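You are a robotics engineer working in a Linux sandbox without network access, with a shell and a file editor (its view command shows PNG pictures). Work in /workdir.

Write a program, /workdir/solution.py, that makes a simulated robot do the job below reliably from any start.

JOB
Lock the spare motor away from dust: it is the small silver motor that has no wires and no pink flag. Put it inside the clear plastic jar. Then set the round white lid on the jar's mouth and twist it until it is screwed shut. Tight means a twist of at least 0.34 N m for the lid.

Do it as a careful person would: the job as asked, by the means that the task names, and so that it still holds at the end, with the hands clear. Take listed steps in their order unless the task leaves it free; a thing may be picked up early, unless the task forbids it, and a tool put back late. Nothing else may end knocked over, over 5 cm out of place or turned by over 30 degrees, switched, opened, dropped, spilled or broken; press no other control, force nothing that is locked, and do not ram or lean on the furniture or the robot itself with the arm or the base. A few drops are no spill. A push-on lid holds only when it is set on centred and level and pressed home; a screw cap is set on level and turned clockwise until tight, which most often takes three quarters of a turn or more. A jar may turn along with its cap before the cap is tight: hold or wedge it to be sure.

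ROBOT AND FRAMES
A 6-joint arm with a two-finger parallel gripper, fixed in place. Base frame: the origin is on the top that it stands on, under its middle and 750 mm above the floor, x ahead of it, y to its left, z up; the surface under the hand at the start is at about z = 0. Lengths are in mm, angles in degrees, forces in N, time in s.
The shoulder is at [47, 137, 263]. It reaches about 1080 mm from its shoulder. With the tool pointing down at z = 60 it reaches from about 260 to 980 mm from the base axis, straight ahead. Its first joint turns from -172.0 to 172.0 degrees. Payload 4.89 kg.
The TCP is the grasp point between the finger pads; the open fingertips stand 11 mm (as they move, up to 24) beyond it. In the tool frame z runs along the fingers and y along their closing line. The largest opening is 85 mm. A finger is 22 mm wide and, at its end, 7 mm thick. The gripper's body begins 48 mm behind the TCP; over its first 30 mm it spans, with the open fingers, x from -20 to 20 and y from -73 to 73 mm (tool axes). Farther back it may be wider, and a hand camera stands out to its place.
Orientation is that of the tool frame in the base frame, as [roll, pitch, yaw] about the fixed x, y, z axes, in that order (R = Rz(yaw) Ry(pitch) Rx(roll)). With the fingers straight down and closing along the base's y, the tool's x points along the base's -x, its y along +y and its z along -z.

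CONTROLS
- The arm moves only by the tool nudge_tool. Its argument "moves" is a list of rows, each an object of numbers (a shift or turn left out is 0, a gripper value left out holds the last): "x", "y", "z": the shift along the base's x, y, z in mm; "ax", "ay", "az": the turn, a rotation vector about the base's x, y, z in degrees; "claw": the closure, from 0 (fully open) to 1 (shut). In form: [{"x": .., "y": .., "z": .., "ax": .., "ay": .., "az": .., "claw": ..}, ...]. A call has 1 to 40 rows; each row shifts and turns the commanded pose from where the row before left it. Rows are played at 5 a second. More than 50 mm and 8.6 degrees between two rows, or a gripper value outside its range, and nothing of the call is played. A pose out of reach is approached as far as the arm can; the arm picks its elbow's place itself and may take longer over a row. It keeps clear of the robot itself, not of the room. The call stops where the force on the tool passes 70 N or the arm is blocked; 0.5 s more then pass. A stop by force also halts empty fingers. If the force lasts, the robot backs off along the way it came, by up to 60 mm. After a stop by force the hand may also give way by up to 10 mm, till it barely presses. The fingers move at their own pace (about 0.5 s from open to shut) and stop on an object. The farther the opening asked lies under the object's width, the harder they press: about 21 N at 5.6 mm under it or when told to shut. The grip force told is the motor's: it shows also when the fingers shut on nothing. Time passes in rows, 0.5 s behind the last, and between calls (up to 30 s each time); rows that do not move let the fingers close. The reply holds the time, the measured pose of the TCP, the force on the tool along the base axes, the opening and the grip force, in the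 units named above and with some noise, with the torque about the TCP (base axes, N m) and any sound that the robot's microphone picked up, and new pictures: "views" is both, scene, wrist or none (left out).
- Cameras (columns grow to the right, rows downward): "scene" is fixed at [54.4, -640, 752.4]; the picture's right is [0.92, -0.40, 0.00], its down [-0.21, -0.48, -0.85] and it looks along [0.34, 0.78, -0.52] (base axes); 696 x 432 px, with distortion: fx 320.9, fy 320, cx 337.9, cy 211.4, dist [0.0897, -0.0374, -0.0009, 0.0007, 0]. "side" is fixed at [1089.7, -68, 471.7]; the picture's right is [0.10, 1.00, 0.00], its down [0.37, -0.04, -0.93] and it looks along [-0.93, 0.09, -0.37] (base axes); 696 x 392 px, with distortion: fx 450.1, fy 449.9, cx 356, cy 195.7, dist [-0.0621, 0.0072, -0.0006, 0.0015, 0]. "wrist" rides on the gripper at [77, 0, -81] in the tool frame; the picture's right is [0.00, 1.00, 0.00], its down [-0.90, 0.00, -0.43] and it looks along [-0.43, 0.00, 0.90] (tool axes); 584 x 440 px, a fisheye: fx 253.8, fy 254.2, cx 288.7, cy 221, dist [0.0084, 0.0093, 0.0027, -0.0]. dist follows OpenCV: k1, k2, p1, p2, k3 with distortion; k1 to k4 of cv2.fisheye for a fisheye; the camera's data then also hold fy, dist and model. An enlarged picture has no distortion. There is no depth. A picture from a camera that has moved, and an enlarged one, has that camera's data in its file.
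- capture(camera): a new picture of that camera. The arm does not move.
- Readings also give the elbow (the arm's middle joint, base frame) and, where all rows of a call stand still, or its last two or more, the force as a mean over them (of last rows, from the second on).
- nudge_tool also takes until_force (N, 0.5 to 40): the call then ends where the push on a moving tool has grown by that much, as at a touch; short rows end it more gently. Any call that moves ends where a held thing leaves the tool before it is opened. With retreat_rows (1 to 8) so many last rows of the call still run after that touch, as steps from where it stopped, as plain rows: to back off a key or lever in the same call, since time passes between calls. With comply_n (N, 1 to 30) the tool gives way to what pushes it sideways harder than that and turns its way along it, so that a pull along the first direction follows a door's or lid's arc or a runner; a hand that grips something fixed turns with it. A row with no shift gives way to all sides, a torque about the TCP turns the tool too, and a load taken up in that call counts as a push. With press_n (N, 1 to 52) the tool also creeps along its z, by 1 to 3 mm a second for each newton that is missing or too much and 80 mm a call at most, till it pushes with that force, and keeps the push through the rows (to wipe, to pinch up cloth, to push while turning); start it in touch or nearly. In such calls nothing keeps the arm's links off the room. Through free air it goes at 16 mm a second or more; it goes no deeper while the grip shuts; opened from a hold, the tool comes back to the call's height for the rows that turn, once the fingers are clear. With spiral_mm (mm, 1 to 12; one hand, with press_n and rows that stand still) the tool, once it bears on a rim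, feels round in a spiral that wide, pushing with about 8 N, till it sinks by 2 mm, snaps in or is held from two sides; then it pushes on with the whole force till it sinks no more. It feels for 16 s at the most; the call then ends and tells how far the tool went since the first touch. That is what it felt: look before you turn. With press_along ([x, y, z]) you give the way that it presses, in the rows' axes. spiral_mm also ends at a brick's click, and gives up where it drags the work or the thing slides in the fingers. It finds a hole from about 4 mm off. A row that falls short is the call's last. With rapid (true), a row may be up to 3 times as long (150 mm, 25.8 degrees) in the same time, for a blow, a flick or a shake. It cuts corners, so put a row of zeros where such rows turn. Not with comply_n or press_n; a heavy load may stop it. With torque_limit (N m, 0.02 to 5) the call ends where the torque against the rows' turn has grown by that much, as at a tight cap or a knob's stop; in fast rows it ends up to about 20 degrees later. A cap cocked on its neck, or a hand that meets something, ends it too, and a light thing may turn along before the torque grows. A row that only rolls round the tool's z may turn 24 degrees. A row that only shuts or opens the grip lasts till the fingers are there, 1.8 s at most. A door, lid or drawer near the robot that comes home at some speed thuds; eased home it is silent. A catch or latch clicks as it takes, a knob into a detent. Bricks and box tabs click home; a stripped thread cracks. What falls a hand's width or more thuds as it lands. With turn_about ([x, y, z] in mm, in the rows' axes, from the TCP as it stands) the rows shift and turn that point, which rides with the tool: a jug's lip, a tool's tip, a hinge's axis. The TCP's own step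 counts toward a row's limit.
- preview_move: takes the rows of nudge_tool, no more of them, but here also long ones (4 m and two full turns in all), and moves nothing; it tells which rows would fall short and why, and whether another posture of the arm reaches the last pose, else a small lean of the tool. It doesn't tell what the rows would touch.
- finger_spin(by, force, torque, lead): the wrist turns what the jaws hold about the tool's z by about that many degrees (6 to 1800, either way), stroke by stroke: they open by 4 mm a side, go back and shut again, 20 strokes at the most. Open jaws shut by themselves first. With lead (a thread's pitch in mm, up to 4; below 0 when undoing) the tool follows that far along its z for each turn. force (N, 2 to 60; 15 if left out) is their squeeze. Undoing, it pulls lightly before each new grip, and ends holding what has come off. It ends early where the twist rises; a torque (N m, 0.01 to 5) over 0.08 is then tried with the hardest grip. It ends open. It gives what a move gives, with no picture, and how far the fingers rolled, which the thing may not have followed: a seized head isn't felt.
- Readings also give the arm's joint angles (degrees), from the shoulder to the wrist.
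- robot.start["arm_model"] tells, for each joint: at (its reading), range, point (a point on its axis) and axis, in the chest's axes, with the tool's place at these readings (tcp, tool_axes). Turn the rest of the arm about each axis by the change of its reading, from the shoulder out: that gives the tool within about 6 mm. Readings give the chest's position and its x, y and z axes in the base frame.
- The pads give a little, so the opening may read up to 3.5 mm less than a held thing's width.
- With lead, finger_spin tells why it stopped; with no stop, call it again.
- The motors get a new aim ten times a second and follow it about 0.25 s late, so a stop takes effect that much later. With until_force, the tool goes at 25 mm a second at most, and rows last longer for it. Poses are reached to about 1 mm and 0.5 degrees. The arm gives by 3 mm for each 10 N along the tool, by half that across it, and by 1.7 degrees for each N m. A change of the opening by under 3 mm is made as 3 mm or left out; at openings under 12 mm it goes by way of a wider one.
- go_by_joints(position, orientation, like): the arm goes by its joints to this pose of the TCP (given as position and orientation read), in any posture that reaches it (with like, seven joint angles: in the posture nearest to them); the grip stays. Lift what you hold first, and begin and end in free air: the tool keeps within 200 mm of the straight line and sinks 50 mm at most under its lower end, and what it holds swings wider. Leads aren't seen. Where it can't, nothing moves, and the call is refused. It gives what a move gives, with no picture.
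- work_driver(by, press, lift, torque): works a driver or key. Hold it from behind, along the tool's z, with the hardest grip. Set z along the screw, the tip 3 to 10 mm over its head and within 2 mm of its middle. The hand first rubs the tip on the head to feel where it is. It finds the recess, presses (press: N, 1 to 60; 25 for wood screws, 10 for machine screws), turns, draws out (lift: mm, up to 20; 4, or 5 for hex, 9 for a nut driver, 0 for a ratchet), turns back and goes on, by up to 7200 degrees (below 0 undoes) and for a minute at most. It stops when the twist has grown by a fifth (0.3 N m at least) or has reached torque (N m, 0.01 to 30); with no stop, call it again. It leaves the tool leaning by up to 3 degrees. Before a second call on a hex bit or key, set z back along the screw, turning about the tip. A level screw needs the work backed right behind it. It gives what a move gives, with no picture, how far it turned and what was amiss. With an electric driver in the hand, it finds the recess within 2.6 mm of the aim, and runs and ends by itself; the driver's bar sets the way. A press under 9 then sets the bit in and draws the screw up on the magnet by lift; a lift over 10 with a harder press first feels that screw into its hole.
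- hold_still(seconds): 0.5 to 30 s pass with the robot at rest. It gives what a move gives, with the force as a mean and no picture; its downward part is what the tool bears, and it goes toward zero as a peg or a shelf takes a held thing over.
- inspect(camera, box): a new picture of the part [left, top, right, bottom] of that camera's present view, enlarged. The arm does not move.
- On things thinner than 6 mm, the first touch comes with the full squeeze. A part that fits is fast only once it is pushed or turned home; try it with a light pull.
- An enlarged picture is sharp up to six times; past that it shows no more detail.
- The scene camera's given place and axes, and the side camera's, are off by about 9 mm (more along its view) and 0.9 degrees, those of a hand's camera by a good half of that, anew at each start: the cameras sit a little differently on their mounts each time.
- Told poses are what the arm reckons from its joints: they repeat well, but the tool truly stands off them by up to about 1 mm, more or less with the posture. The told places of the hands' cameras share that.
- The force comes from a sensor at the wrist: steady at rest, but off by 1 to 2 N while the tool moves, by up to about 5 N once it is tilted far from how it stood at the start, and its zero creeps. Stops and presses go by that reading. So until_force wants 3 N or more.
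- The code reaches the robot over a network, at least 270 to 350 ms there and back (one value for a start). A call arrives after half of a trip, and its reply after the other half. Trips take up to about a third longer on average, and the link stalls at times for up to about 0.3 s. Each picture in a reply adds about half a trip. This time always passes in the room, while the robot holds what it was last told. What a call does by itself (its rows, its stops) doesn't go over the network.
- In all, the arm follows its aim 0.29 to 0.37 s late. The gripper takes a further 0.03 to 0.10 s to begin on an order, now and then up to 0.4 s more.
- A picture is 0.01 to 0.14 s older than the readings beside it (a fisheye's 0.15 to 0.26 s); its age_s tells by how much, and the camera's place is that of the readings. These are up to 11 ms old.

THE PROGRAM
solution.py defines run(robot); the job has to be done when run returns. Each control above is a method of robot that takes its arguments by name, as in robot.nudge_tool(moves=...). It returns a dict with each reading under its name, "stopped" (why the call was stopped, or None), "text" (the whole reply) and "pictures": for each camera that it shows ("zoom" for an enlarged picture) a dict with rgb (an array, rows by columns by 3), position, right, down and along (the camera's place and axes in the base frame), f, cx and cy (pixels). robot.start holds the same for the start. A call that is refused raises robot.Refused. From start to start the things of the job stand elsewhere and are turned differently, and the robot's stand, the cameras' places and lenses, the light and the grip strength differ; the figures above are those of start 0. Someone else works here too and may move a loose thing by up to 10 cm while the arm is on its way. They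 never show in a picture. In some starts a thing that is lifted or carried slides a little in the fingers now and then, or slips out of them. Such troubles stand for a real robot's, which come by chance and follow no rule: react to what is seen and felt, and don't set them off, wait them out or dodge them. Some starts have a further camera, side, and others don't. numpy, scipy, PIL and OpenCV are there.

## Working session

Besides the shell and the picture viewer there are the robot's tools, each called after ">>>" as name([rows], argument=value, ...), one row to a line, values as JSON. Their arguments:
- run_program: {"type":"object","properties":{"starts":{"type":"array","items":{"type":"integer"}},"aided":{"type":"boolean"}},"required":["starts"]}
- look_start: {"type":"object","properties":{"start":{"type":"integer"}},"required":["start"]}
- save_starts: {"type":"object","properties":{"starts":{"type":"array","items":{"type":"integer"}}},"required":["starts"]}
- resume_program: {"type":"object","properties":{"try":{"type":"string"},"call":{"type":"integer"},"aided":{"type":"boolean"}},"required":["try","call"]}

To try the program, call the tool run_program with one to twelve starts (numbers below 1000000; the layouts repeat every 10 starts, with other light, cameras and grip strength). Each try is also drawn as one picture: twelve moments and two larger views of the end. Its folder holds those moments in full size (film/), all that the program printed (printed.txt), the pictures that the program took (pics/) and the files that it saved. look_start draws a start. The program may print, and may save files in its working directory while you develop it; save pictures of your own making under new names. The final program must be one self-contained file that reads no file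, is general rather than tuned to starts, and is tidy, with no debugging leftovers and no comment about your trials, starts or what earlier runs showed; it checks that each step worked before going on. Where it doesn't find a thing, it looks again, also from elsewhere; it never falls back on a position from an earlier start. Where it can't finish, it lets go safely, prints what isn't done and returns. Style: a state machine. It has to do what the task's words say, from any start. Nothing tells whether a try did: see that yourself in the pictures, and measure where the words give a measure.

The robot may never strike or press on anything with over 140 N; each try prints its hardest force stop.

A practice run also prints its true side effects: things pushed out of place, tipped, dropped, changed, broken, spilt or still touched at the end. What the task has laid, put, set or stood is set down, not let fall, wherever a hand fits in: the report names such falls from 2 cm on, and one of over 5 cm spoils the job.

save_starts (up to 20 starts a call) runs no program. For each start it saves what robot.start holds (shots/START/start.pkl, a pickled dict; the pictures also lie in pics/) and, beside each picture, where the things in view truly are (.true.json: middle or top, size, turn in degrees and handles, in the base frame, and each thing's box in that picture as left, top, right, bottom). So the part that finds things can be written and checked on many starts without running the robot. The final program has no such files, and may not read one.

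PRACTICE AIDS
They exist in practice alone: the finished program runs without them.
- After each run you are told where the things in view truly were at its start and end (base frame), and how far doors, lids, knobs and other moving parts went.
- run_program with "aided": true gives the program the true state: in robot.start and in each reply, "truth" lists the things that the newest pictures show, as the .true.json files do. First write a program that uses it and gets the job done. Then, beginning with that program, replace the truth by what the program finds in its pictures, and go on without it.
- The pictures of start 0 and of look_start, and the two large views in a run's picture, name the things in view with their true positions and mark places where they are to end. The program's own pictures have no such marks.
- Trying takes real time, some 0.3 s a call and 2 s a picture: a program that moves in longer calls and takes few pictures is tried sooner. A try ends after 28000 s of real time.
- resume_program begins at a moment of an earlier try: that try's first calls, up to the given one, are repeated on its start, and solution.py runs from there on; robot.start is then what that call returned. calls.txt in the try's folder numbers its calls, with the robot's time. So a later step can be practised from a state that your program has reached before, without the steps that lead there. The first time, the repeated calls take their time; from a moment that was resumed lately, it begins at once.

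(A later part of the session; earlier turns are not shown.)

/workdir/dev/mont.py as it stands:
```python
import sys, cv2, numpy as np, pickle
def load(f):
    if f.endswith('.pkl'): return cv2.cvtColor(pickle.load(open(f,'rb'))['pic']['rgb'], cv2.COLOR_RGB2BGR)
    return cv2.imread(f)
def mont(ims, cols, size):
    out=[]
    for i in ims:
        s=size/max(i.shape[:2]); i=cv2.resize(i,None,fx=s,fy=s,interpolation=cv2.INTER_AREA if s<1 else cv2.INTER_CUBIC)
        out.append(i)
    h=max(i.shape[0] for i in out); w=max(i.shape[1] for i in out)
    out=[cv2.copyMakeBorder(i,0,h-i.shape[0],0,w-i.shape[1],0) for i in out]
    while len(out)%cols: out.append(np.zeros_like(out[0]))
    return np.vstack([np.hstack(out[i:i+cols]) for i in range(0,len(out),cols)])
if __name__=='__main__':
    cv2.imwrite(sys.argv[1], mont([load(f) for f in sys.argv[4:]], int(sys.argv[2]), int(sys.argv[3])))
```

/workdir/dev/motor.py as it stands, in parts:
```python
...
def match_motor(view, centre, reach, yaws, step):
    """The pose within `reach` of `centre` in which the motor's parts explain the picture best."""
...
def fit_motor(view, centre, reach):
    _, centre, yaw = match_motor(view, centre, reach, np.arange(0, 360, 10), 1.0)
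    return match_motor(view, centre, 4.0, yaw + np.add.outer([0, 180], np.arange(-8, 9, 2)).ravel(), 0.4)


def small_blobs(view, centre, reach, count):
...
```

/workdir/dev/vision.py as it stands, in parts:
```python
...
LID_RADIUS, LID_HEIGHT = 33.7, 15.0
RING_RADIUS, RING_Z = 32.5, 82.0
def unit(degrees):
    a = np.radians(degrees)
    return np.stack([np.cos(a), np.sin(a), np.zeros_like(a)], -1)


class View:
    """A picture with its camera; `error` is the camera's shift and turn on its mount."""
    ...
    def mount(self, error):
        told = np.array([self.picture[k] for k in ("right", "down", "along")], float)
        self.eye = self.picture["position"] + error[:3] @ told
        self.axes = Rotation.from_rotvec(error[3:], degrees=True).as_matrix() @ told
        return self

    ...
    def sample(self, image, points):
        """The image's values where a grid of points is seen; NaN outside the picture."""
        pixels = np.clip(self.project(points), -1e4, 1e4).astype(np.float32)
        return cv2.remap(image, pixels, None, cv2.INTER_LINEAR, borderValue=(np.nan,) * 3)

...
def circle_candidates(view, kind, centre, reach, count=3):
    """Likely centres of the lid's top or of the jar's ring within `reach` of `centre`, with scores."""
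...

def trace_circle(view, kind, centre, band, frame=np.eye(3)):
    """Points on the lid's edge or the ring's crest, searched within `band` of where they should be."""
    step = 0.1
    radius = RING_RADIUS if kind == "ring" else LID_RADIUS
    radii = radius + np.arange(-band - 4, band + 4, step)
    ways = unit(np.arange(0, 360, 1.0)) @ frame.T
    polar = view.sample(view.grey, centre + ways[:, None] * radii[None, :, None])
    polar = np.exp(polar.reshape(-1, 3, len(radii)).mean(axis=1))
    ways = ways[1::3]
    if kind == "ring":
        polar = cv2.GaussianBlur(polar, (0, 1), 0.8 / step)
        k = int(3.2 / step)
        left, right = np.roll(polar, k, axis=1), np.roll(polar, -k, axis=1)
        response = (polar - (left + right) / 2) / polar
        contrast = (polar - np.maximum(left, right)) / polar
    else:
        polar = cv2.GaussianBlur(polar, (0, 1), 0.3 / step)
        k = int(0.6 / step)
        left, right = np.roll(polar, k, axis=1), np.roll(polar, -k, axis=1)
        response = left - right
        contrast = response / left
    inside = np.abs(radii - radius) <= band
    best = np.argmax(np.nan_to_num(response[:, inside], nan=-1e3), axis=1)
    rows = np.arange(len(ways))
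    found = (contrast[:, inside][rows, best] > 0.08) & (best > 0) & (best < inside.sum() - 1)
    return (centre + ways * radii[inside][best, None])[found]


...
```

>>> run_program(starts=[2,5,6,7,8,9,11], aided=true)

```text
start 2: the program ran to its end; ended at 54 s after 32 calls; force stops 0; side effects: none; picture: runs/016_start2/film.png
truly, at the start (base frame, mm): spare motor middle [479.0, 185.0, 8.0], turned -55.0 degrees; parts jar middle [300.0, -260.0, 49.0], turned -90.0 degrees; lid middle [600.0, -210.0, 8.0], turned 0.0 degrees
truly, at the end (base frame, mm): spare motor middle [479.0, 185.0, 8.0], turned -55.0 degrees; parts jar middle [300.0, -260.0, 49.0], turned -90.0 degrees; left pad outer key middle [504.0, -16.0, 25.0], slid to -0.0 (shut 0.0, open 2.0); left pad reverse key middle [519.0, -29.0, 25.0], slid to -0.0 (shut 0.0, open 2.0); left pad forward key middle [517.0, -2.0, 25.0], slid to -0.0 (shut 0.0, open 2.0); left pad inner key middle [532.0, -15.0, 25.0], slid to -0.0 (shut 0.0, open 2.0); lid middle [600.0, -210.0, 8.0], turned 0.0 degrees; lithium cell middle [553.0, -40.0, 9.0], turned 6.0 degrees; remote control lid middle [550.0, -20.0, 20.0], turned to -0.0 degrees (shut 0.0, open 125.0); remote control middle [551.0, -18.0, 10.0], turned 6.0 degrees; right pad inner key middle [572.0, -9.0, 25.0], slid to -0.0 (shut 0.0, open 2.0); right pad reverse key middle [585.0, -22.0, 25.0], slid to -0.0 (shut 0.0, open 2.0); right pad forward key middle [583.0, 6.0, 25.0], slid to -0.0 (shut 0.0, open 2.0); right pad outer key middle [597.0, -7.0, 25.0], slid to -0.0 (shut 0.0, open 2.0); bottle cap middle [291.0, 130.0, 10.0], turned 30.0 degrees; bottle cap middle [237.0, 130.0, 10.0], turned 0.0 degrees
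truly, parts that move: left pad outer key slides from 0 (shut) to 2 (open) mm: -0 at the start, -0 to -0 on the way, -0 at the end; left pad reverse key slides from 0 (shut) to 2 (open) mm: -0 at the start, -0 to -0 on the way, -0 at the end; left pad forward key slides from 0 (shut) to 2 (open) mm: -0 at the start, -0 to -0 on the way, -0 at the end; left pad inner key slides from 0 (shut) to 2 (open) mm: -0 at the start, -0 to -0 on the way, -0 at the end; remote control lid turns from 0 (shut) to 125 (open) degrees: -0 at the start, -0 to -0 on the way, -0 at the end; right pad inner key slides from 0 (shut) to 2 (open) mm: -0 at the start, -0 to -0 on the way, -0 at the end; right pad reverse key slides from 0 (shut) to 2 (open) mm: -0 at the start, -0 to -0 on the way, -0 at the end; right pad forward key slides from 0 (shut) to 2 (open) mm: -0 at the start, -0 to -0 on the way, -0 at the end
[-180.0, 0.0, -179.9] 0.1 -0.0

start 5: the program ran to its end; ended at 54 s after 32 calls; force stops 0; side effects: none; picture: runs/016_start5/film.png
truly, at the start (base frame, mm): spare motor middle [486.0, 54.0, 8.0], turned -19.0 degrees; parts jar middle [369.0, -205.0, 49.0], turned -147.0 degrees; left pad forward key middle [567.0, -2.0, 25.0], slid to -0.0 (shut 0.0, open 2.0); left pad outer key middle [554.0, -16.0, 25.0], slid to -0.0 (shut 0.0, open 2.0); left pad inner key middle [582.0, -15.0, 25.0], slid to -0.0 (shut 0.0, open 2.0); left pad reverse key middle [569.0, -29.0, 25.0], slid to -0.0 (shut 0.0, open 2.0); far small motor middle [604.0, 75.0, 8.0], turned -176.0 degrees; right pad forward key middle [633.0, 6.0, 25.0], slid to -0.0 (shut 0.0, open 2.0); right pad inner key middle [622.0, -9.0, 25.0], slid to -0.0 (shut 0.0, open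 2.0); remote control lid middle [600.0, -20.0, 20.0], turned to -0.0 degrees (shut 0.0, open 125.0); tape roll middle [480.0, 155.0, 5.0], turned 0.0 degrees; far gear motor middle [622.0, 86.0, 5.0], turned 176.0 degrees; green and black wire middle [623.0, 94.0, 4.0]; blue and red wire middle [624.0, 96.0, 3.0]; right pad outer key middle [647.0, -7.0, 25.0], slid to -0.0 (shut 0.0, open 2.0); right pad reverse key middle [635.0, -22.0, 25.0], slid to -0.0 (shut 0.0, open 2.0)
truly, at the end (base frame, mm): spare motor middle [486.0, 54.0, 8.0], turned -19.0 degrees; parts jar middle [321.0, -119.0, 49.0], turned -151.0 degrees; left pad outer key middle [554.0, -16.0, 25.0], slid to -0.0 (shut 0.0, open 2.0); left pad reverse key middle [569.0, -29.0, 25.0], slid to -0.0 (shut 0.0, open 2.0); left pad forward key middle [567.0, -2.0, 25.0], slid to -0.0 (shut 0.0, open 2.0); left pad inner key middle [582.0, -15.0, 25.0], slid to -0.0 (shut 0.0, open 2.0); remote control lid middle [600.0, -20.0, 20.0], turned to -0.0 degrees (shut 0.0, open 125.0); lithium cell middle [603.0, -40.0, 9.0], turned 6.0 degrees; remote control middle [601.0, -18.0, 10.0], turned 6.0 degrees; right pad inner key middle [622.0, -9.0, 25.0], slid to -0.0 (shut 0.0, open 2.0); right pad reverse key middle [635.0, -22.0, 25.0], slid to -0.0 (shut 0.0, open 2.0); bottle cap middle [341.0, 130.0, 10.0], turned 30.0 degrees; right pad forward key middle [633.0, 6.0, 25.0], slid to -0.0 (shut 0.0, open 2.0); right pad outer key middle [647.0, -7.0, 25.0], slid to -0.0 (shut 0.0, open 2.0); lid middle [650.0, -210.0, 8.0], turned 0.0 degrees; bottle cap middle [287.0, 130.0, 10.0], turned 0.0 degrees
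truly, parts that move: left pad forward key slides from 0 (shut) to 2 (open) mm: -0 at the start, -0 to -0 on the way, -0 at the end; left pad outer key slides from 0 (shut) to 2 (open) mm: -0 at the start, -0 to -0 on the way, -0 at the end; left pad inner key slides from 0 (shut) to 2 (open) mm: -0 at the start, -0 to -0 on the way, -0 at the end; left pad reverse key slides from 0 (shut) to 2 (open) mm: -0 at the start, -0 to -0 on the way, -0 at the end; right pad forward key slides from 0 (shut) to 2 (open) mm: -0 at the start, -0 to -0 on the way, -0 at the end; right pad inner key slides from 0 (shut) to 2 (open) mm: -0 at the start, -0 to -0 on the way, -0 at the end; remote control lid turns from 0 (shut) to 125 (open) degrees: -0 at the start, -0 to -0 on the way, -0 at the end; right pad outer key slides from 0 (shut) to 2 (open) mm: -0 at the start, -0 to -0 on the way, -0 at the end
[-180.0, -0.1, -180.0] 0.0 0.1

start 6: the program ran to its end; ended at 56 s after 32 calls; force stops 0; side effects: none; picture: runs/016_start6/film.png
truly, at the start (base frame, mm): spare motor middle [419.0, -58.0, 8.0], turned 84.0 degrees; parts jar middle [256.0, -213.0, 49.0], turned 57.0 degrees
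truly, at the end (base frame, mm): spare motor middle [419.0, -58.0, 8.0], turned 84.0 degrees; parts jar middle [348.0, -187.0, 49.0], turned 54.0 degrees; left pad outer key middle [454.0, -16.0, 25.0], slid to -0.0 (shut 0.0, open 2.0); left pad reverse key middle [469.0, -29.0, 25.0], slid to -0.0 (shut 0.0, open 2.0); left pad forward key middle [467.0, -2.0, 25.0], slid to -0.0 (shut 0.0, open 2.0); left pad inner key middle [482.0, -15.0, 25.0], slid to -0.0 (shut 0.0, open 2.0); remote control lid middle [500.0, -20.0, 20.0], turned to -0.0 degrees (shut 0.0, open 125.0); lithium cell middle [503.0, -40.0, 9.0], turned 6.0 degrees; remote control middle [501.0, -18.0, 10.0], turned 6.0 degrees; right pad inner key middle [522.0, -9.0, 25.0], slid to -0.0 (shut 0.0, open 2.0); lid middle [550.0, -210.0, 8.0], turned 0.0 degrees; right pad reverse key middle [535.0, -22.0, 25.0], slid to -0.0 (shut 0.0, open 2.0); right pad forward key middle [533.0, 6.0, 25.0], slid to -0.0 (shut 0.0, open 2.0); right pad outer key middle [547.0, -7.0, 25.0], slid to -0.0 (shut 0.0, open 2.0); bottle cap middle [241.0, 130.0, 10.0], turned 30.0 degrees; bottle cap middle [187.0, 130.0, 10.0], turned 0.0 degrees
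truly, parts that move: left pad reverse key slides from 0 (shut) to 2 (open) mm: -0 at the start, -0 to -0 on the way, -0 at the end; left pad inner key slides from 0 (shut) to 2 (open) mm: -0 at the start, -0 to -0 on the way, -0 at the end; left pad outer key slides from 0 (shut) to 2 (open) mm: -0 at the start, -0 to -0 on the way, -0 at the end; left pad forward key slides from 0 (shut) to 2 (open) mm: -0 at the start, -0 to -0 on the way, -0 at the end; right pad inner key slides from 0 (shut) to 2 (open) mm: -0 at the start, -0 to -0 on the way, -0 at the end; right pad reverse key slides from 0 (shut) to 2 (open) mm: -0 at the start, -0 to -0 on the way, -0 at the end; remote control lid turns from 0 (shut) to 125 (open) degrees: -0 at the start, -0 to -0 on the way, -0 at the end; right pad forward key slides from 0 (shut) to 2 (open) mm: -0 at the start, -0 to -0 on the way, -0 at the end
[-180.0, 0.0, 179.9] -0.1 -0.0

start 7: the program ran to its end; ended at 57 s after 32 calls; force stops 0; side effects: none; picture: runs/016_start7/film.png
truly, at the start (base frame, mm): spare motor middle [375.0, -50.0, 8.0], turned -137.0 degrees; parts jar middle [364.0, -214.0, 49.0], turned -103.0 degrees; wall lamp switch middle [470.0, 416.0, 559.0], turned to 12.0 degrees (shut -12.0, open 12.0); tape roll middle [480.0, 158.0, 5.0], turned 0.0 degrees; bottle cap middle [341.0, 171.0, 10.0], turned 90.0 degrees; bottle cap middle [341.0, 130.0, 10.0], turned 30.0 degrees; left pad forward key middle [567.0, -2.0, 25.0], slid to -0.0 (shut 0.0, open 2.0); far small motor middle [604.0, 75.0, 8.0], turned -176.0 degrees; left pad outer key middle [554.0, -16.0, 25.0], slid to -0.0 (shut 0.0, open 2.0); blue and red wire middle [624.0, 96.0, 3.0]; green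 and black wire middle [623.0, 94.0, 4.0]; parts tray middle [315.0, 150.0, 11.0], turned -4.0 degrees; green and black wire middle [637.0, 130.0, 3.0]; far gear motor middle [622.0, 86.0, 5.0], turned 176.0 degrees; blue and red wire middle [638.0, 129.0, 3.0]; left pad inner key middle [582.0, -15.0, 25.0], slid to -0.0 (shut 0.0, open 2.0)
truly, at the end (base frame, mm): spare motor middle [375.0, -50.0, 8.0], turned -137.0 degrees; parts jar middle [364.0, -214.0, 49.0], turned -103.0 degrees; left pad outer key middle [554.0, -16.0, 25.0], slid to -0.0 (shut 0.0, open 2.0); left pad reverse key middle [569.0, -29.0, 25.0], slid to -0.0 (shut 0.0, open 2.0); left pad forward key middle [567.0, -2.0, 25.0], slid to -0.0 (shut 0.0, open 2.0); left pad inner key middle [582.0, -15.0, 25.0], slid to -0.0 (shut 0.0, open 2.0); remote control lid middle [600.0, -20.0, 20.0], turned to -0.0 degrees (shut 0.0, open 125.0); lithium cell middle [603.0, -40.0, 9.0], turned 6.0 degrees; remote control middle [601.0, -18.0, 10.0], turned 6.0 degrees; right pad inner key middle [622.0, -9.0, 25.0], slid to -0.0 (shut 0.0, open 2.0); right pad reverse key middle [635.0, -22.0, 25.0], slid to -0.0 (shut 0.0, open 2.0); bottle cap middle [341.0, 130.0, 10.0], turned 30.0 degrees; right pad forward key middle [633.0, 6.0, 25.0], slid to -0.0 (shut 0.0, open 2.0); lid middle [650.0, -210.0, 8.0], turned 0.0 degrees; right pad outer key middle [647.0, -7.0, 25.0], slid to -0.0 (shut 0.0, open 2.0); bottle cap middle [287.0, 130.0, 10.0], turned 0.0 degrees
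truly, parts that move: wall lamp switch turns from -12 (shut) to 12 (open) degrees: 12 at the start, 12 to 12 on the way, 12 at the end; left pad forward key slides from 0 (shut) to 2 (open) mm: -0 at the start, -0 to -0 on the way, -0 at the end; left pad outer key slides from 0 (shut) to 2 (open) mm: -0 at the start, -0 to -0 on the way, -0 at the end; left pad inner key slides from 0 (shut) to 2 (open) mm: -0 at the start, -0 to -0 on the way, -0 at the end; left pad reverse key slides from 0 (shut) to 2 (open) mm: -0 at the start, -0 to -0 on the way, -0 at the end; remote control lid turns from 0 (shut) to 125 (open) degrees: -0 at the start, -0 to -0 on the way, -0 at the end; right pad inner key slides from 0 (shut) to 2 (open) mm: -0 at the start, -0 to -0 on the way, -0 at the end; right pad reverse key slides from 0 (shut) to 2 (open) mm: -0 at the start, -0 to -0 on the way, -0 at the end
[-180.0, -0.1, -179.9] 0.1 0.1

start 8: the program ran to its end; ended at 54 s after 32 calls; force stops 0; side effects: none; picture: runs/016_start8/film.png
truly, at the start (base frame, mm): spare motor middle [536.0, -90.0, 8.0], turned 168.0 degrees; parts jar middle [425.0, -214.0, 49.0], turned -95.0 degrees; wall lamp switch middle [420.0, 416.0, 559.0], turned to 12.0 degrees (shut -12.0, open 12.0); tape roll middle [430.0, 181.0, 5.0], turned 0.0 degrees; left pad forward key middle [517.0, -2.0, 25.0], slid to -0.0 (shut 0.0, open 2.0); left pad outer key middle [504.0, -16.0, 25.0], slid to -0.0 (shut 0.0, open 2.0); left pad inner key middle [532.0, -15.0, 25.0], slid to -0.0 (shut 0.0, open 2.0); bottle cap middle [291.0, 130.0, 10.0], turned 30.0 degrees; far small motor middle [554.0, 75.0, 8.0], turned -176.0 degrees; left pad reverse key middle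 [519.0, -29.0, 25.0], slid to -0.0 (shut 0.0, open 2.0); bottle cap middle [291.0, 171.0, 10.0], turned 90.0 degrees; far gear motor middle [572.0, 86.0, 5.0], turned 176.0 degrees; green and black wire middle [573.0, 94.0, 4.0]; blue and red wire middle [574.0, 96.0, 3.0]; right pad forward key middle [583.0, 6.0, 25.0], slid to -0.0 (shut 0.0, open 2.0); right pad inner key middle [572.0, -9.0, 25.0], slid to -0.0 (shut 0.0, open 2.0)
truly, at the end (base frame, mm): spare motor middle [536.0, -90.0, 8.0], turned 168.0 degrees; parts jar middle [425.0, -214.0, 49.0], turned -95.0 degrees; left pad reverse key middle [519.0, -29.0, 25.0], slid to -0.0 (shut 0.0, open 2.0); left pad outer key middle [504.0, -16.0, 25.0], slid to -0.0 (shut 0.0, open 2.0); left pad inner key middle [532.0, -15.0, 25.0], slid to -0.0 (shut 0.0, open 2.0); left pad forward key middle [517.0, -2.0, 25.0], slid to -0.0 (shut 0.0, open 2.0); remote control lid middle [550.0, -20.0, 20.0], turned to -0.0 degrees (shut 0.0, open 125.0); lithium cell middle [553.0, -40.0, 9.0], turned 6.0 degrees; right pad inner key middle [572.0, -9.0, 25.0], slid to -0.0 (shut 0.0, open 2.0); right pad reverse key middle [585.0, -22.0, 25.0], slid to -0.0 (shut 0.0, open 2.0); remote control middle [551.0, -18.0, 10.0], turned 6.0 degrees; lid middle [600.0, -210.0, 8.0], turned 0.0 degrees; right pad forward key middle [583.0, 6.0, 25.0], slid to -0.0 (shut 0.0, open 2.0); right pad outer key middle [597.0, -7.0, 25.0], slid to -0.0 (shut 0.0, open 2.0); far small motor middle [554.0, 75.0, 8.0], turned -176.0 degrees; near small motor middle [617.0, 31.0, 8.0], turned -172.0 degrees
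truly, parts that move: wall lamp switch turns from -12 (shut) to 12 (open) degrees: 12 at the start, 12 to 12 on the way, 12 at the end; left pad forward key slides from 0 (shut) to 2 (open) mm: -0 at the start, -0 to -0 on the way, -0 at the end; left pad outer key slides from 0 (shut) to 2 (open) mm: -0 at the start, -0 to -0 on the way, -0 at the end; left pad inner key slides from 0 (shut) to 2 (open) mm: -0 at the start, -0 to -0 on the way, -0 at the end; left pad reverse key slides from 0 (shut) to 2 (open) mm: -0 at the start, -0 to -0 on the way, -0 at the end; right pad forward key slides from 0 (shut) to 2 (open) mm: -0 at the start, -0 to -0 on the way, -0 at the end; right pad inner key slides from 0 (shut) to 2 (open) mm: -0 at the start, -0 to -0 on the way, -0 at the end; remote control lid turns from 0 (shut) to 125 (open) degrees: -0 at the start, -0 to -0 on the way, -0 at the end
[-180.0, 0.1, -179.9] 0.1 -0.1

start 9: the program ran to its end; ended at 54 s after 32 calls; force stops 0; side effects: none; picture: runs/016_start9/film.png
truly, at the start (base frame, mm): spare motor middle [408.0, 184.0, 8.0], turned -58.0 degrees; parts jar middle [276.0, -206.0, 49.0], turned 12.0 degrees; lid middle [600.0, -210.0, 8.0], turned 0.0 degrees; left pad reverse key middle [519.0, -29.0, 25.0], slid to -0.0 (shut 0.0, open 2.0); left pad outer key middle [504.0, -16.0, 25.0], slid to -0.0 (shut 0.0, open 2.0); left pad inner key middle [532.0, -15.0, 25.0], slid to -0.0 (shut 0.0, open 2.0); left pad forward key middle [517.0, -2.0, 25.0], slid to -0.0 (shut 0.0, open 2.0); remote control lid middle [550.0, -20.0, 20.0], turned to -0.0 degrees (shut 0.0, open 125.0); lithium cell middle [553.0, -40.0, 9.0], turned 6.0 degrees; right pad inner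 key middle [572.0, -9.0, 25.0], slid to -0.0 (shut 0.0, open 2.0); remote control middle [551.0, -18.0, 10.0], turned 6.0 degrees; right pad outer key middle [597.0, -7.0, 25.0], slid to -0.0 (shut 0.0, open 2.0); right pad forward key middle [583.0, 6.0, 25.0], slid to -0.0 (shut 0.0, open 2.0)
truly, at the end (base frame, mm): spare motor middle [408.0, 184.0, 8.0], turned -58.0 degrees; parts jar middle [276.0, -206.0, 49.0], turned 12.0 degrees; left pad outer key middle [504.0, -16.0, 25.0], slid to -0.0 (shut 0.0, open 2.0); left pad reverse key middle [519.0, -29.0, 25.0], slid to -0.0 (shut 0.0, open 2.0); left pad forward key middle [517.0, -2.0, 25.0], slid to -0.0 (shut 0.0, open 2.0); left pad inner key middle [532.0, -15.0, 25.0], slid to -0.0 (shut 0.0, open 2.0); remote control lid middle [550.0, -20.0, 20.0], turned to -0.0 degrees (shut 0.0, open 125.0); lithium cell middle [553.0, -40.0, 9.0], turned 6.0 degrees; remote control middle [551.0, -18.0, 10.0], turned 6.0 degrees; bottle cap middle [291.0, 130.0, 10.0], turned 30.0 degrees; right pad inner key middle [572.0, -9.0, 25.0], slid to -0.0 (shut 0.0, open 2.0); bottle cap middle [237.0, 130.0, 10.0], turned 0.0 degrees; right pad reverse key middle [585.0, -22.0, 25.0], slid to -0.0 (shut 0.0, open 2.0); lid middle [600.0, -210.0, 8.0], turned 0.0 degrees; right pad forward key middle [583.0, 6.0, 25.0], slid to -0.0 (shut 0.0, open 2.0); parts tray middle [265.0, 150.0, 11.0], turned -4.0 degrees
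truly, parts that move: left pad reverse key slides from 0 (shut) to 2 (open) mm: -0 at the start, -0 to -0 on the way, -0 at the end; left pad outer key slides from 0 (shut) to 2 (open) mm: -0 at the start, -0 to -0 on the way, -0 at the end; left pad inner key slides from 0 (shut) to 2 (open) mm: -0 at the start, -0 to -0 on the way, -0 at the end; left pad forward key slides from 0 (shut) to 2 (open) mm: -0 at the start, -0 to -0 on the way, -0 at the end; remote control lid turns from 0 (shut) to 125 (open) degrees: -0 at the start, -0 to -0 on the way, -0 at the end; right pad inner key slides from 0 (shut) to 2 (open) mm: -0 at the start, -0 to -0 on the way, -0 at the end; right pad outer key slides from 0 (shut) to 2 (open) mm: -0 at the start, -0 to -0 on the way, -0 at the end; right pad forward key slides from 0 (shut) to 2 (open) mm: -0 at the start, -0 to -0 on the way, -0 at the end
[180.0, 0.0, -180.0] 0.0 0.0

start 11: the program ran to its end; ended at 54 s after 32 calls; force stops 0; side effects: none; picture: runs/016_start11/film.png
truly, at the start (base frame, mm): spare motor middle [456.0, 73.0, 8.0], turned 145.0 degrees; parts jar middle [462.0, -311.0, 49.0], turned 84.0 degrees
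truly, at the end (base frame, mm): spare motor middle [456.0, 73.0, 8.0], turned 145.0 degrees; parts jar middle [394.0, -294.0, 49.0], turned 82.0 degrees; lid middle [650.0, -210.0, 8.0], turned 0.0 degrees; left pad reverse key middle [569.0, -29.0, 25.0], slid to -0.0 (shut 0.0, open 2.0); left pad outer key middle [554.0, -16.0, 25.0], slid to -0.0 (shut 0.0, open 2.0); left pad inner key middle [582.0, -15.0, 25.0], slid to -0.0 (shut 0.0, open 2.0); lithium cell middle [603.0, -40.0, 9.0], turned 6.0 degrees; left pad forward key middle [567.0, -2.0, 25.0], slid to -0.0 (shut 0.0, open 2.0); remote control lid middle [600.0, -20.0, 20.0], turned to -0.0 degrees (shut 0.0, open 125.0); right pad reverse key middle [635.0, -22.0, 25.0], slid to -0.0 (shut 0.0, open 2.0); remote control middle [601.0, -18.0, 10.0], turned 6.0 degrees; right pad inner key middle [622.0, -9.0, 25.0], slid to -0.0 (shut 0.0, open 2.0); right pad outer key middle [647.0, -7.0, 25.0], slid to -0.0 (shut 0.0, open 2.0); right pad forward key middle [633.0, 6.0, 25.0], slid to -0.0 (shut 0.0, open 2.0); near small motor middle [667.0, 31.0, 8.0], turned -172.0 degrees; far small motor middle [604.0, 75.0, 8.0], turned -176.0 degrees
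truly, parts that move: left pad outer key slides from 0 (shut) to 2 (open) mm: -0 at the start, -0 to -0 on the way, -0 at the end; left pad reverse key slides from 0 (shut) to 2 (open) mm: -0 at the start, -0 to -0 on the way, -0 at the end; left pad forward key slides from 0 (shut) to 2 (open) mm: -0 at the start, -0 to -0 on the way, -0 at the end; left pad inner key slides from 0 (shut) to 2 (open) mm: -0 at the start, -0 to -0 on the way, -0 at the end; remote control lid turns from 0 (shut) to 125 (open) degrees: -0 at the start, -0 to -0 on the way, -0 at the end; right pad inner key slides from 0 (shut) to 2 (open) mm: -0 at the start, -0 to -0 on the way, -0 at the end; right pad reverse key slides from 0 (shut) to 2 (open) mm: -0 at the start, -0 to -0 on the way, -0 at the end; right pad forward key slides from 0 (shut) to 2 (open) mm: -0 at the start, -0 to -0 on the way, -0 at the end
[-179.9, 0.0, 180.0] 0.0 0.0
```

```bash
cd /workdir && python3 - <<'E'
s=open('dev/vision.py').read()
a=s.index('def trace_circle')
s=s[:a]+'''def trace_circle(view, kind, centre, radius, band, frame=np.eye(3)):
    """Points on the lid's edge or the ring's crest, searched within `band` of the given circle."""
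    step = 0.1
    radii = radius + np.arange(-band - 4, band + 4, step)
    ways = unit(np.arange(0, 360, 1.0)) @ frame.T
    polar = view.sample(view.grey, centre + ways[:, None] * radii[None, :, None])
    polar = np.exp(polar.reshape(-1, 3, len(radii)).mean(axis=1))
    ways = ways[1::3]
    if kind == "ring":
        polar = cv2.GaussianBlur(polar, (0, 1), 0.8 / step)
        k = int(3.2 / step)
        inner, outer = np.roll(polar, k, axis=1), np.roll(polar, -k, axis=1)
        response = polar - (inner + outer) / 2
        contrast = 1 - np.maximum(inner, outer) / polar
    else:
        polar = cv2.GaussianBlur(polar, (0, 1), 0.2 / step)
        k = int(0.4 / step)
        inner, outer = np.roll(polar, k, axis=1), np.roll(polar, -k, axis=1)
        response = inner - outer
        contrast = 1 - outer / inner
    inside = np.abs(radii - radius) <= band
    best = np.argmax(np.nan_to_num(response[:, inside], nan=-1e3), axis=1)
    found = (contrast[:, inside][np.arange(len(ways)), best] > 0.08) & (best > 0) & (best < inside.sum() - 1)
    return (centre + ways * radii[inside][best, None])[found]


def fit_circle(view, kind, guess, slack=0.02):
    """The level circle near `guess`: its centre, the share of it that is seen, and the points on it."""
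    known = RING_RADIUS if kind == "ring" else LID_RADIUS
    circle = np.array([*guess[:2], known])
    for band in (5.0, 2.5, 1.2):
        points = trace_circle(view, kind, np.append(circle[:2], guess[2]), circle[2], band)
        if len(points) < 12:
            return guess, 0.0, points

        def misfit(c):
            return np.append(np.linalg.norm(points[:, :2] - c[:2], axis=1) - c[2], (c[2] - known) * slack)

        fit = least_squares(misfit, circle, loss="cauchy", f_scale=band / 5)
        circle = fit.x
    good = np.abs(fit.fun[:-1]) < 0.5
    fit_circle.r = circle[2]
    return np.append(circle[:2], guess[2]), good.sum() / 120, points[good]


def fit_mount(sightings, centre, radius, free=False):
    """The camera's error on its mount, from one level circle seen from several poses, and the worst misfit."""
    rays = [(points - view.eye) @ view.axes.T for view, points in sightings]

    def misfits(p):
        for (view, _), ray in zip(sightings, rays):
            ray = ray @ view.mount(p[:6]).axes
            points = view.eye + ray * (centre[2] + (p[9] if free else 0) - view.eye[2]) / ray[:, 2:]
            yield np.linalg.norm(points[:, :2] - p[6:8], axis=1) - radius - p[8]

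    spread = np.array([5, 5, 7, 0.7, 0.7, 0.7])
    fit = least_squares(lambda p: np.concatenate([*misfits(p), p[:6] / spread, p[8:] / (2 if free else 0.3)]),
                        [0] * 6 + [*centre[:2], 0] + [0] * free, loss="soft_l1", f_scale=0.5)
    fit_mount.x = fit.x
    fit_mount.all = [np.median(np.abs(m)) for m in misfits(fit.x)]
    return fit.x[:6], max(np.median(np.abs(m)) for m in misfits(fit.x))
'''
open('dev/vision.py','w').write(s)
E
cat > dev/t4.py <<'E'
import sys,glob,pickle,json,time; sys.path.insert(0,'dev')
from motor import *
np.set_printoptions(precision=2,suppress=True,linewidth=200)
for s in (2,5,6,7,8,9,11):
    for kind,name,z,R in (('lid','lid',15,LID_RADIUS),('ring','parts jar',RING_Z,RING_RADIUS)):
        S=[];info=[]
        for f in sorted(glob.glob(f'runs/016_start{s}/d*_{kind}.pkl')):
            d=pickle.load(open(f,'rb')); v=View(d['pic'])
            G=np.array(d['truth'][name]['centre']); G[2]=z
            sc,c=circle_candidates(v,kind,G,30)[0]; c2,sh,pts=fit_circle(v,kind,c)
            info.append((round(sc,2),round(sh,2),round(fit_circle.r,1)))
            if not S: G0=G
            if np.linalg.norm(G-G0)<3 and sh>0.3: S.append((v,pts))
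        e,w=fit_mount(S,G0,R,False)
        print(s,kind,len(S),e,fit_mount.x[6:8]-G0[:2],fit_mount.x[8:],np.array(fit_mount.all),[float(i[1]) for i in info])
E
python3 dev/t4.py
```

```text
2 lid 6 [  0.38   1.51 -11.54   0.61  -0.4    0.06] [-0.56  0.47] [-0.01] [0.11 0.12 0.13 0.11 0.19 0.13] [1.0, 0.97, 0.98, 0.96, 0.87, 1.0]
2 ring 6 [  0.28   0.38 -10.25   0.73  -0.39  -0.03] [-0.52  0.11] [-0.22] [0.23 0.2  0.15 0.1  0.13 0.05] [1.0, 1.0, 0.97, 1.0, 1.0, 1.0]
5 lid 6 [ -3.77   1.53 -18.81   0.05  -0.23  -0.03] [-0.6  -0.71] [-0.05] [0.04 0.09 0.12 0.06 0.06 0.06] [1.0, 0.98, 0.98, 0.96, 0.71, 1.0]
5 ring 2 [ -2.98  -2.37 -18.9    0.83  -0.02  -0.02] [-0.45 -0.12] [-0.06] [0.08 0.11] [1.0, 0.98, 0.28, 0.13, 0.46, 0.38]
6 lid 6 [ 0.01  0.52  6.88 -0.04  0.04 -0.45] [0.08 0.42] [0.03] [0.05 0.1  0.2  0.13 0.14 0.07] [0.98, 0.98, 0.98, 0.95, 0.83, 1.0]
6 ring 2 [ 0.28 -1.57  7.3   0.39 -0.02  0.  ] [-0.18  0.28] [0.04] [0.05 0.11] [1.0, 1.0, 0.0, 0.0, 0.34, 0.29]
7 lid 6 [-3.13 -2.36 -2.19 -0.1   0.92 -0.06] [ 0.39 -0.12] [-0.01] [0.07 0.1  0.15 0.06 0.08 0.08] [1.0, 0.97, 0.98, 0.96, 0.86, 1.0]
7 ring 6 [-3.66 -3.81 -1.3   0.09  0.83 -0.14] [ 0.54 -0.4 ] [-0.12] [0.14 0.14 0.09 0.09 0.11 0.07] [1.0, 0.96, 1.0, 1.0, 0.98, 1.0]
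8 lid 6 [-0.3  -3.01 -7.    0.26 -0.07  0.23] [0.95 0.44] [0.02] [0.04 0.09 0.1  0.09 0.16 0.06] [1.0, 0.96, 0.98, 0.96, 0.65, 1.0]
8 ring 6 [-0.41 -3.37 -5.72  0.24 -0.06  0.05] [0.64 0.45] [-0.13] [0.13 0.15 0.2  0.1  0.11 0.09] [1.0, 1.0, 1.0, 1.0, 1.0, 1.0]
9 lid 6 [ 3.11  2.26 -5.2   0.06 -0.21 -0.18] [-0.07 -0.77] [0.01] [0.06 0.07 0.15 0.12 0.11 0.06] [1.0, 0.92, 0.98, 0.93, 0.88, 1.0]
9 ring 6 [ 2.61  1.58 -3.69  0.08 -0.33 -0.32] [-0.09 -0.85] [-0.2] [0.22 0.15 0.11 0.07 0.11 0.11] [1.0, 0.98, 0.98, 0.98, 1.0, 1.0]
11 lid 6 [-1.02 -3.3  -1.59 -0.53  0.49  0.2 ] [ 0.77 -0.37] [-0.04] [0.14 0.15 0.13 0.06 0.15 0.15] [1.0, 0.98, 0.98, 0.96, 0.92, 1.0]
11 ring 2 [-1.81 -5.94 -1.76  0.02  0.34  0.12] [ 0.36 -0.5 ] [-0.02] [0.1 0.1] [0.99, 0.98, 0.82, 0.3, 0.39, 0.51]
```

```bash
cd /workdir && cat > dev/t5.py <<'E'
import sys,glob,pickle,json,time; sys.path.insert(0,'dev')
from motor import *
np.set_printoptions(precision=2,suppress=True,linewidth=200)
for s in (2,7,8,9,5,6,11):
    S={};G0={}
    for kind,name,z,R in (('lid','lid',15,LID_RADIUS),('ring','parts jar',RING_Z,RING_RADIUS)):
        S[kind]=[]
        for f in sorted(glob.glob(f'runs/016_start{s}/d*_{kind}.pkl')):
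            d=pickle.load(open(f,'rb')); v=View(d['pic'])
            G=np.array(d['truth'][name]['centre']); G[2]=z
            sc,c=circle_candidates(v,kind,G,30)[0]; c2,sh,pts=fit_circle(v,kind,c)
            if not S[kind]: G0[kind]=G
            if np.linalg.norm(G-G0[kind])<3 and sh>0.3: S[kind].append((v,(pts-v.eye)@v.axes.T))
    def mis(p):
        for kind,c,r,z in (('lid',p[6:8],p[8],15),('ring',p[9:11],p[11],p[12])):
            for v,ray in S[kind]:
                ray=ray@v.mount(p[:6]).axes; P=v.eye+ray*(z-v.eye[2])/ray[:,2:]
                yield np.linalg.norm(P[:,:2]-c,axis=1)-r
    f=least_squares(lambda p:np.concatenate(list(mis(p))),[0]*6+[*G0['lid'][:2],33.7,*G0['ring'][:2],32.5,82],loss='soft_l1',f_scale=.3)
    p=f.x; print(s,p[:6],p[6:8]-G0['lid'][:2],p[9:11]-G0['ring'][:2],p[[8,11,12]],np.array([np.median(abs(m)) for m in mis(p)]))
    # per view centres with lid-only calibration
    Sl=[(v.mount(np.zeros(6)),v.eye+r@v.axes) for v,r in S['lid']]
    e,w=fit_mount(Sl,G0['lid'],LID_RADIUS)
    out=[]
    for v,_ in S['ring']:
        v.mount(e); c,sh,_=fit_circle(v,'ring',G0['ring']); out.append([*(c-G0['ring'])[:2],fit_circle.r])
    print('     ring by lid calib',*[np.array(o) for o in out])
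E
python3 dev/t5.py; grep -h nudge runs/016_start7/log.txt | cut -c1-170 | head -20
```

```text
2 [  0.16   1.3  -11.65   0.66  -0.44   0.02] [-0.55  0.46] [-0.49  0.11] [33.7  32.26 83.65] [0.15 0.13 0.12 0.08 0.22 0.14 0.26 0.16 0.13 0.1  0.1  0.07]
     ring by lid calib [-0.51  0.34 32.72] [-1.23  0.07 32.49] [-1.39 -0.18 32.51] [ 0.2  -0.68 32.56] [-0.02  0.98 32.57] [-0.42  0.26 32.61]
7 [-3.61 -2.84 -2.72  0.03  0.83 -0.1 ] [ 0.4  -0.18] [ 0.57 -0.39] [33.76 32.34 83.8 ] [0.11 0.18 0.16 0.05 0.1  0.14 0.15 0.12 0.1  0.11 0.12 0.09]
     ring by lid calib [ 0.75 -0.45 32.71] [-0.11 -0.58 32.43] [-0.55 -1.08 32.63] [ 1.55 -1.1  32.56] [ 0.58  0.64 32.68] [ 0.52 -0.01 32.69]
8 [-0.41 -2.89 -6.71  0.22 -0.07  0.14] [0.96 0.48] [0.64 0.43] [33.67 32.39 82.98] [0.09 0.08 0.09 0.12 0.17 0.04 0.14 0.14 0.18 0.11 0.14 0.09]
     ring by lid calib [ 0.37  0.36 32.7 ] [ 0.32  0.21 32.44] [ 0.18  0.24 32.6 ] [ 1.3   0.03 32.78] [ 0.46  1.1  32.77] [ 0.61  0.25 32.6 ]
9 [ 2.92  2.32 -5.03  0.05 -0.24 -0.25] [-0.06 -0.76] [-0.11 -0.84] [33.69 32.3  83.46] [0.08 0.08 0.14 0.16 0.1  0.06 0.21 0.18 0.11 0.09 0.12 0.12]
     ring by lid calib [-0.22 -0.96 32.73] [-0.46 -0.67 32.42] [-0.92 -0.85 32.63] [ 0.44 -1.47 32.64] [ 0.04  0.07 32.65] [-0.12 -1.01 32.59]
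5 [ -3.85   1.37 -18.92   0.09  -0.25  -0.03] [-0.59 -0.72] [-0.26 -0.24] [33.66 32.36 83.35] [0.04 0.11 0.12 0.06 0.06 0.06 0.12 0.16]
     ring by lid calib [-0.22 -0.31 32.64] [-0.73 -0.34 32.39]
6 [ 0.05  0.42  6.78 -0.01  0.05 -0.45] [0.07 0.42] [0.13 0.43] [33.74 32.48 83.46] [0.05 0.09 0.21 0.11 0.15 0.08 0.08 0.13]
     ring by lid calib [ 0.14  0.43 32.76] [-0.31  0.6  32.61]
11 [-1.02 -3.39 -1.65 -0.5   0.49  0.2 ] [ 0.77 -0.38] [ 0.6  -0.57] [33.66 32.34 83.3 ] [0.15 0.15 0.12 0.06 0.14 0.16 0.11 0.14]
     ring by lid calib [ 0.6  -0.62 32.62] [ 0.12 -0.72 32.43]
1 pic nudge_tool 6 {} t 2.0 p [470.1, -49.7, 379.7] o [179.9, 0.0, -179.9] F [0.1, -0.1, -0.1] Tz 0.01 w 85.2 0.1 j6 -26.0  
7 lid nudge_tool 9 {} t 8.2 p [718.8, -236.8, 230.5] o [179.9, 0.1, 151.6] F [-0.2, -0.3, -0.2] Tz 0.01 w 85.2 0.1 j6 -2.4  
9 lid nudge_tool 16 {} t 13.0 p [651.4, -199.8, 230.5] o [180.0, 0.0, 31.2] F [0.3, -0.5, -0.4] Tz 0.0 w 85.2 0.0 j6 117.7  
11 lid nudge_tool 4 {} t 15.4 p [651.0, -200.1, 135.1] o [180.0, 0.1, 31.3] F [0.1, -0.3, -0.1] Tz 0.01 w 85.2 0.2 j6 117.6  
13 lid nudge_tool 16 {} t 20.2 p [651.5, -200.2, 135.2] o [-179.9, 0.0, 151.7] F [0.2, -0.2, -0.3] Tz 0.03 w 85.2 0.0 j6 -2.7  
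15 lid nudge_tool 16 {} t 25.1 p [651.6, -200.2, 135.0] o [-179.7, -0.1, -88.7] F [-0.1, -0.1, 0.0] Tz -0.02 w 85.2 0.0 j6 -122.5  
17 lid nudge_tool 3 {} t 27.3 p [648.9, -122.9, 150.0] o [179.8, 0.0, -88.2] F [0.2, -0.7, -0.1] Tz 0.0 w 85.2 0.1 j6 -116.4  
19 lid nudge_tool 12 {} t 31.4 p [648.9, -122.9, 230.1] o [-179.8, 0.1, 179.9] F [0.2, -0.3, -0.2] Tz 0.0 w 85.2 0.0 j6 -24.5  
20 ring nudge_tool 7 {} t 33.8 p [420.0, -262.8, 229.9] o [179.9, -0.1, 132.0] F [0.4, 0.1, 0.1] Tz 0.01 w 85.2 0.1 j6 -5.7  
22 ring nudge_tool 16 {} t 38.6 p [367.4, -206.4, 230.0] o [179.6, -0.1, 12.2] F [0.5, -0.5, -0.1] Tz 0.03 w 85.2 0.0 j6 112.7  
24 ring nudge_tool 4 {} t 41.1 p [367.8, -205.5, 135.4] o [-179.8, 0.1, 12.3] F [0.1, -0.2, 0.4] Tz -0.01 w 85.2 0.0 j6 112.8  
26 ring nudge_tool 16 {} t 46.0 p [367.7, -205.3, 135.2] o [-180.0, 0.1, 132.0] F [0.4, -0.3, 0.0] Tz -0.01 w 85.2 0.0 j6 -7.0  
28 ring nudge_tool 16 {} t 50.9 p [367.6, -206.0, 135.0] o [180.0, -0.2, -107.7] F [-0.1, -0.2, -0.2] Tz 0.0 w 85.2 0.0 j6 -127.3  
30 ring nudge_tool 3 {} t 53.2 p [391.5, -132.8, 150.4] o [179.9, 0.0, -108.3] F [0.2, -0.3, -0.3] Tz -0.01 w 85.2 0.1 j6 -115.6  
32 ring nudge_tool 10 {} t 56.9 p [391.7, -132.5, 230.4] o [-179.9, 0.3, -179.8] F [0.0, -0.1, -0.4] Tz 0.01 w 85.2 0.0 j6 -44.2  
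```

```bash
cd /workdir && sed -i 's/^RING_RADIUS, RING_Z = .*/RING_RADIUS, RING_Z = 32.35, 83.4/' dev/vision.py && cat > dev/t6.py <<'E'
import sys,glob,pickle,json,time; sys.path.insert(0,'dev')
from motor import *
from mont import mont
np.set_printoptions(precision=2,suppress=True,linewidth=200)
ims=[]
for s in (2,5,6,7,8,9,11):
    S=[]
    for f in sorted(glob.glob(f'runs/016_start{s}/d*_lid.pkl')):
        d=pickle.load(open(f,'rb')); v=View(d['pic'])
        G=np.array(d['truth']['lid']['centre']); G[2]=15
        sc,c=circle_candidates(v,'lid',G,30)[0]; c2,sh,pts=fit_circle(v,'lid',c); S.append((v,pts))
    e,w=fit_mount(S,G,LID_RADIUS)
    d=pickle.load(open(glob.glob(f'runs/016_start{s}/*survey.pkl')[0],'rb')); v=View(d['pic'])
    M=np.array(d['truth']['spare motor']['centre']); M[2]=0; my=d['truth']['spare motor']['yaw']
    C=small_blobs(v,np.array([500,0,0.]),350,4)
    print(s,'jar',[round(a,2) for a,b in circle_candidates(v,'ring',np.array([500,-20,RING_Z]),420)],'lid',[round(a,2) for a,b in circle_candidates(v,'lid',np.array([500,-20,15.]),420)])
    for (sc,c),f in zip(C,sorted(glob.glob(f'runs/016_start{s}/d*_cand.pkl'))):
        d=pickle.load(open(f,'rb')); v=View(d['pic'],e); r=fit_motor(v,c,22)
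        print('   ',round(sc,2),round(r[0],2),(r[1]-M)[:2],(r[2]-my-90+180)%360-180,match_motor.m)
        ims.append(d['pic']['rgb'][...,::-1])
cv2.imwrite('v/a4.png',mont(ims,8,200))
E
python3 dev/t6.py
```

```text
2 jar [0.5, 0.16, 0.12] lid [0.99, 0.53, 0.51]
    0.76 0.82 [-0.1  0.9] 1.0 [0.   0.12 0.94 0.59 0.27]
    0.34 0.6 [  74.5 -114.6] -119.0 [0.   0.19 0.83 0.73 0.76]
    0.3 0.49 [292.5  73.5] 61.0 [ 0.    0.78  0.68  0.61 -0.21]
    0.22 0.59 [ 138.  -158.5] -115.0 [0.   0.31 0.78 0.72 0.83]
5 jar [0.43, 0.21, 0.14] lid [0.98, 0.49, 0.46]
    0.66 0.83 [-0.5 -0.4] -1.0 [ 0.   -0.    0.88  0.57  0.29]
    0.32 0.52 [179.3 -27.5] 41.0 [ 0.    0.25  0.76  0.58 -0.12]
    0.31 0.55 [117.4  14.6] -155.0 [0.   0.19 0.79 0.71 0.7 ]
    0.04 0.06 [  82.3 -168.1] 23.0 [ 0.   -0.06 -0.06  0.1  -0.05]
6 jar [0.74, 0.15, 0.14] lid [0.98, 0.53, 0.48]
    0.69 0.88 [0.5 0.4] 0.0 [0.   0.34 0.95 0.88 0.77]
    0.28 0.65 [ 85.9 128.4] 102.0 [0.   0.14 0.86 0.75 0.73]
    0.22 0.64 [149.5  84.4] 106.0 [0.   0.32 0.81 0.76 0.81]
    0.05 0.04 [154.3 284.8] -134.0 [ 0.   -0.02 -0.01  0.08 -0.1 ]
7 jar [0.62, 0.15, 0.12] lid [0.99, 0.71, 0.61]
    0.71 0.9 [-0.  -0.9] -1.0 [0.   0.34 0.95 0.89 0.54]
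    0.17 0.53 [228.9 119.1] -37.0 [0.   0.22 0.78 0.7  0.73]
    0.09 0.5 [300.2  82.5] 65.0 [ 0.    0.13  0.62  0.64 -0.17]
    0.05 0.11 [255.8 179.3] -75.0 [ 0.    0.04 -0.03  0.24  0.13]
8 jar [0.67, 0.17, 0.16] lid [0.99, 0.51, 0.47]
    0.65 0.83 [2.4 0.5] 0.0 [0.   0.25 0.82 0.8  0.27]
    0.3 0.6 [ 20. 161.] 18.0 [0.   0.2  0.83 0.73 0.73]
    0.18 0.59 [ 84. 117.] 22.0 [0.   0.29 0.78 0.73 0.8 ]
    0.07 0.07 [198.7 333. ] 90.0 [ 0.   -0.01 -0.    0.12 -0.1 ]
9 jar [0.71, 0.16, 0.11] lid [0.99, 0.49, 0.48]
    0.71 0.79 [ 0.6 -0.4] 0.0 [0.   0.02 0.88 0.5  0.23]
    0.29 0.6 [ 146.5 -115. ] -116.0 [0.   0.19 0.83 0.73 0.75]
    0.24 0.5 [364.4  73. ] 64.0 [ 0.    0.78  0.68  0.65 -0.2 ]
    0.22 0.6 [ 210.  -159.1] -112.0 [0.   0.31 0.78 0.73 0.82]
11 jar [0.3, 0.21, 0.12] lid [0.99, 0.64, 0.57]
    0.72 0.84 [0.9 0.1] 1.0 [ 0.   -0.05  0.89  0.64  0.19]
    0.26 0.54 [149.3  -2.9] 41.0 [0.   0.22 0.79 0.7  0.73]
    0.23 0.39 [236.1 279.5] 41.0 [ 0.   -0.57  0.24  0.3  -0.51]
    0.18 0.51 [211.3 -45. ] -123.0 [ 0.    0.24  0.76  0.58 -0.14]
```

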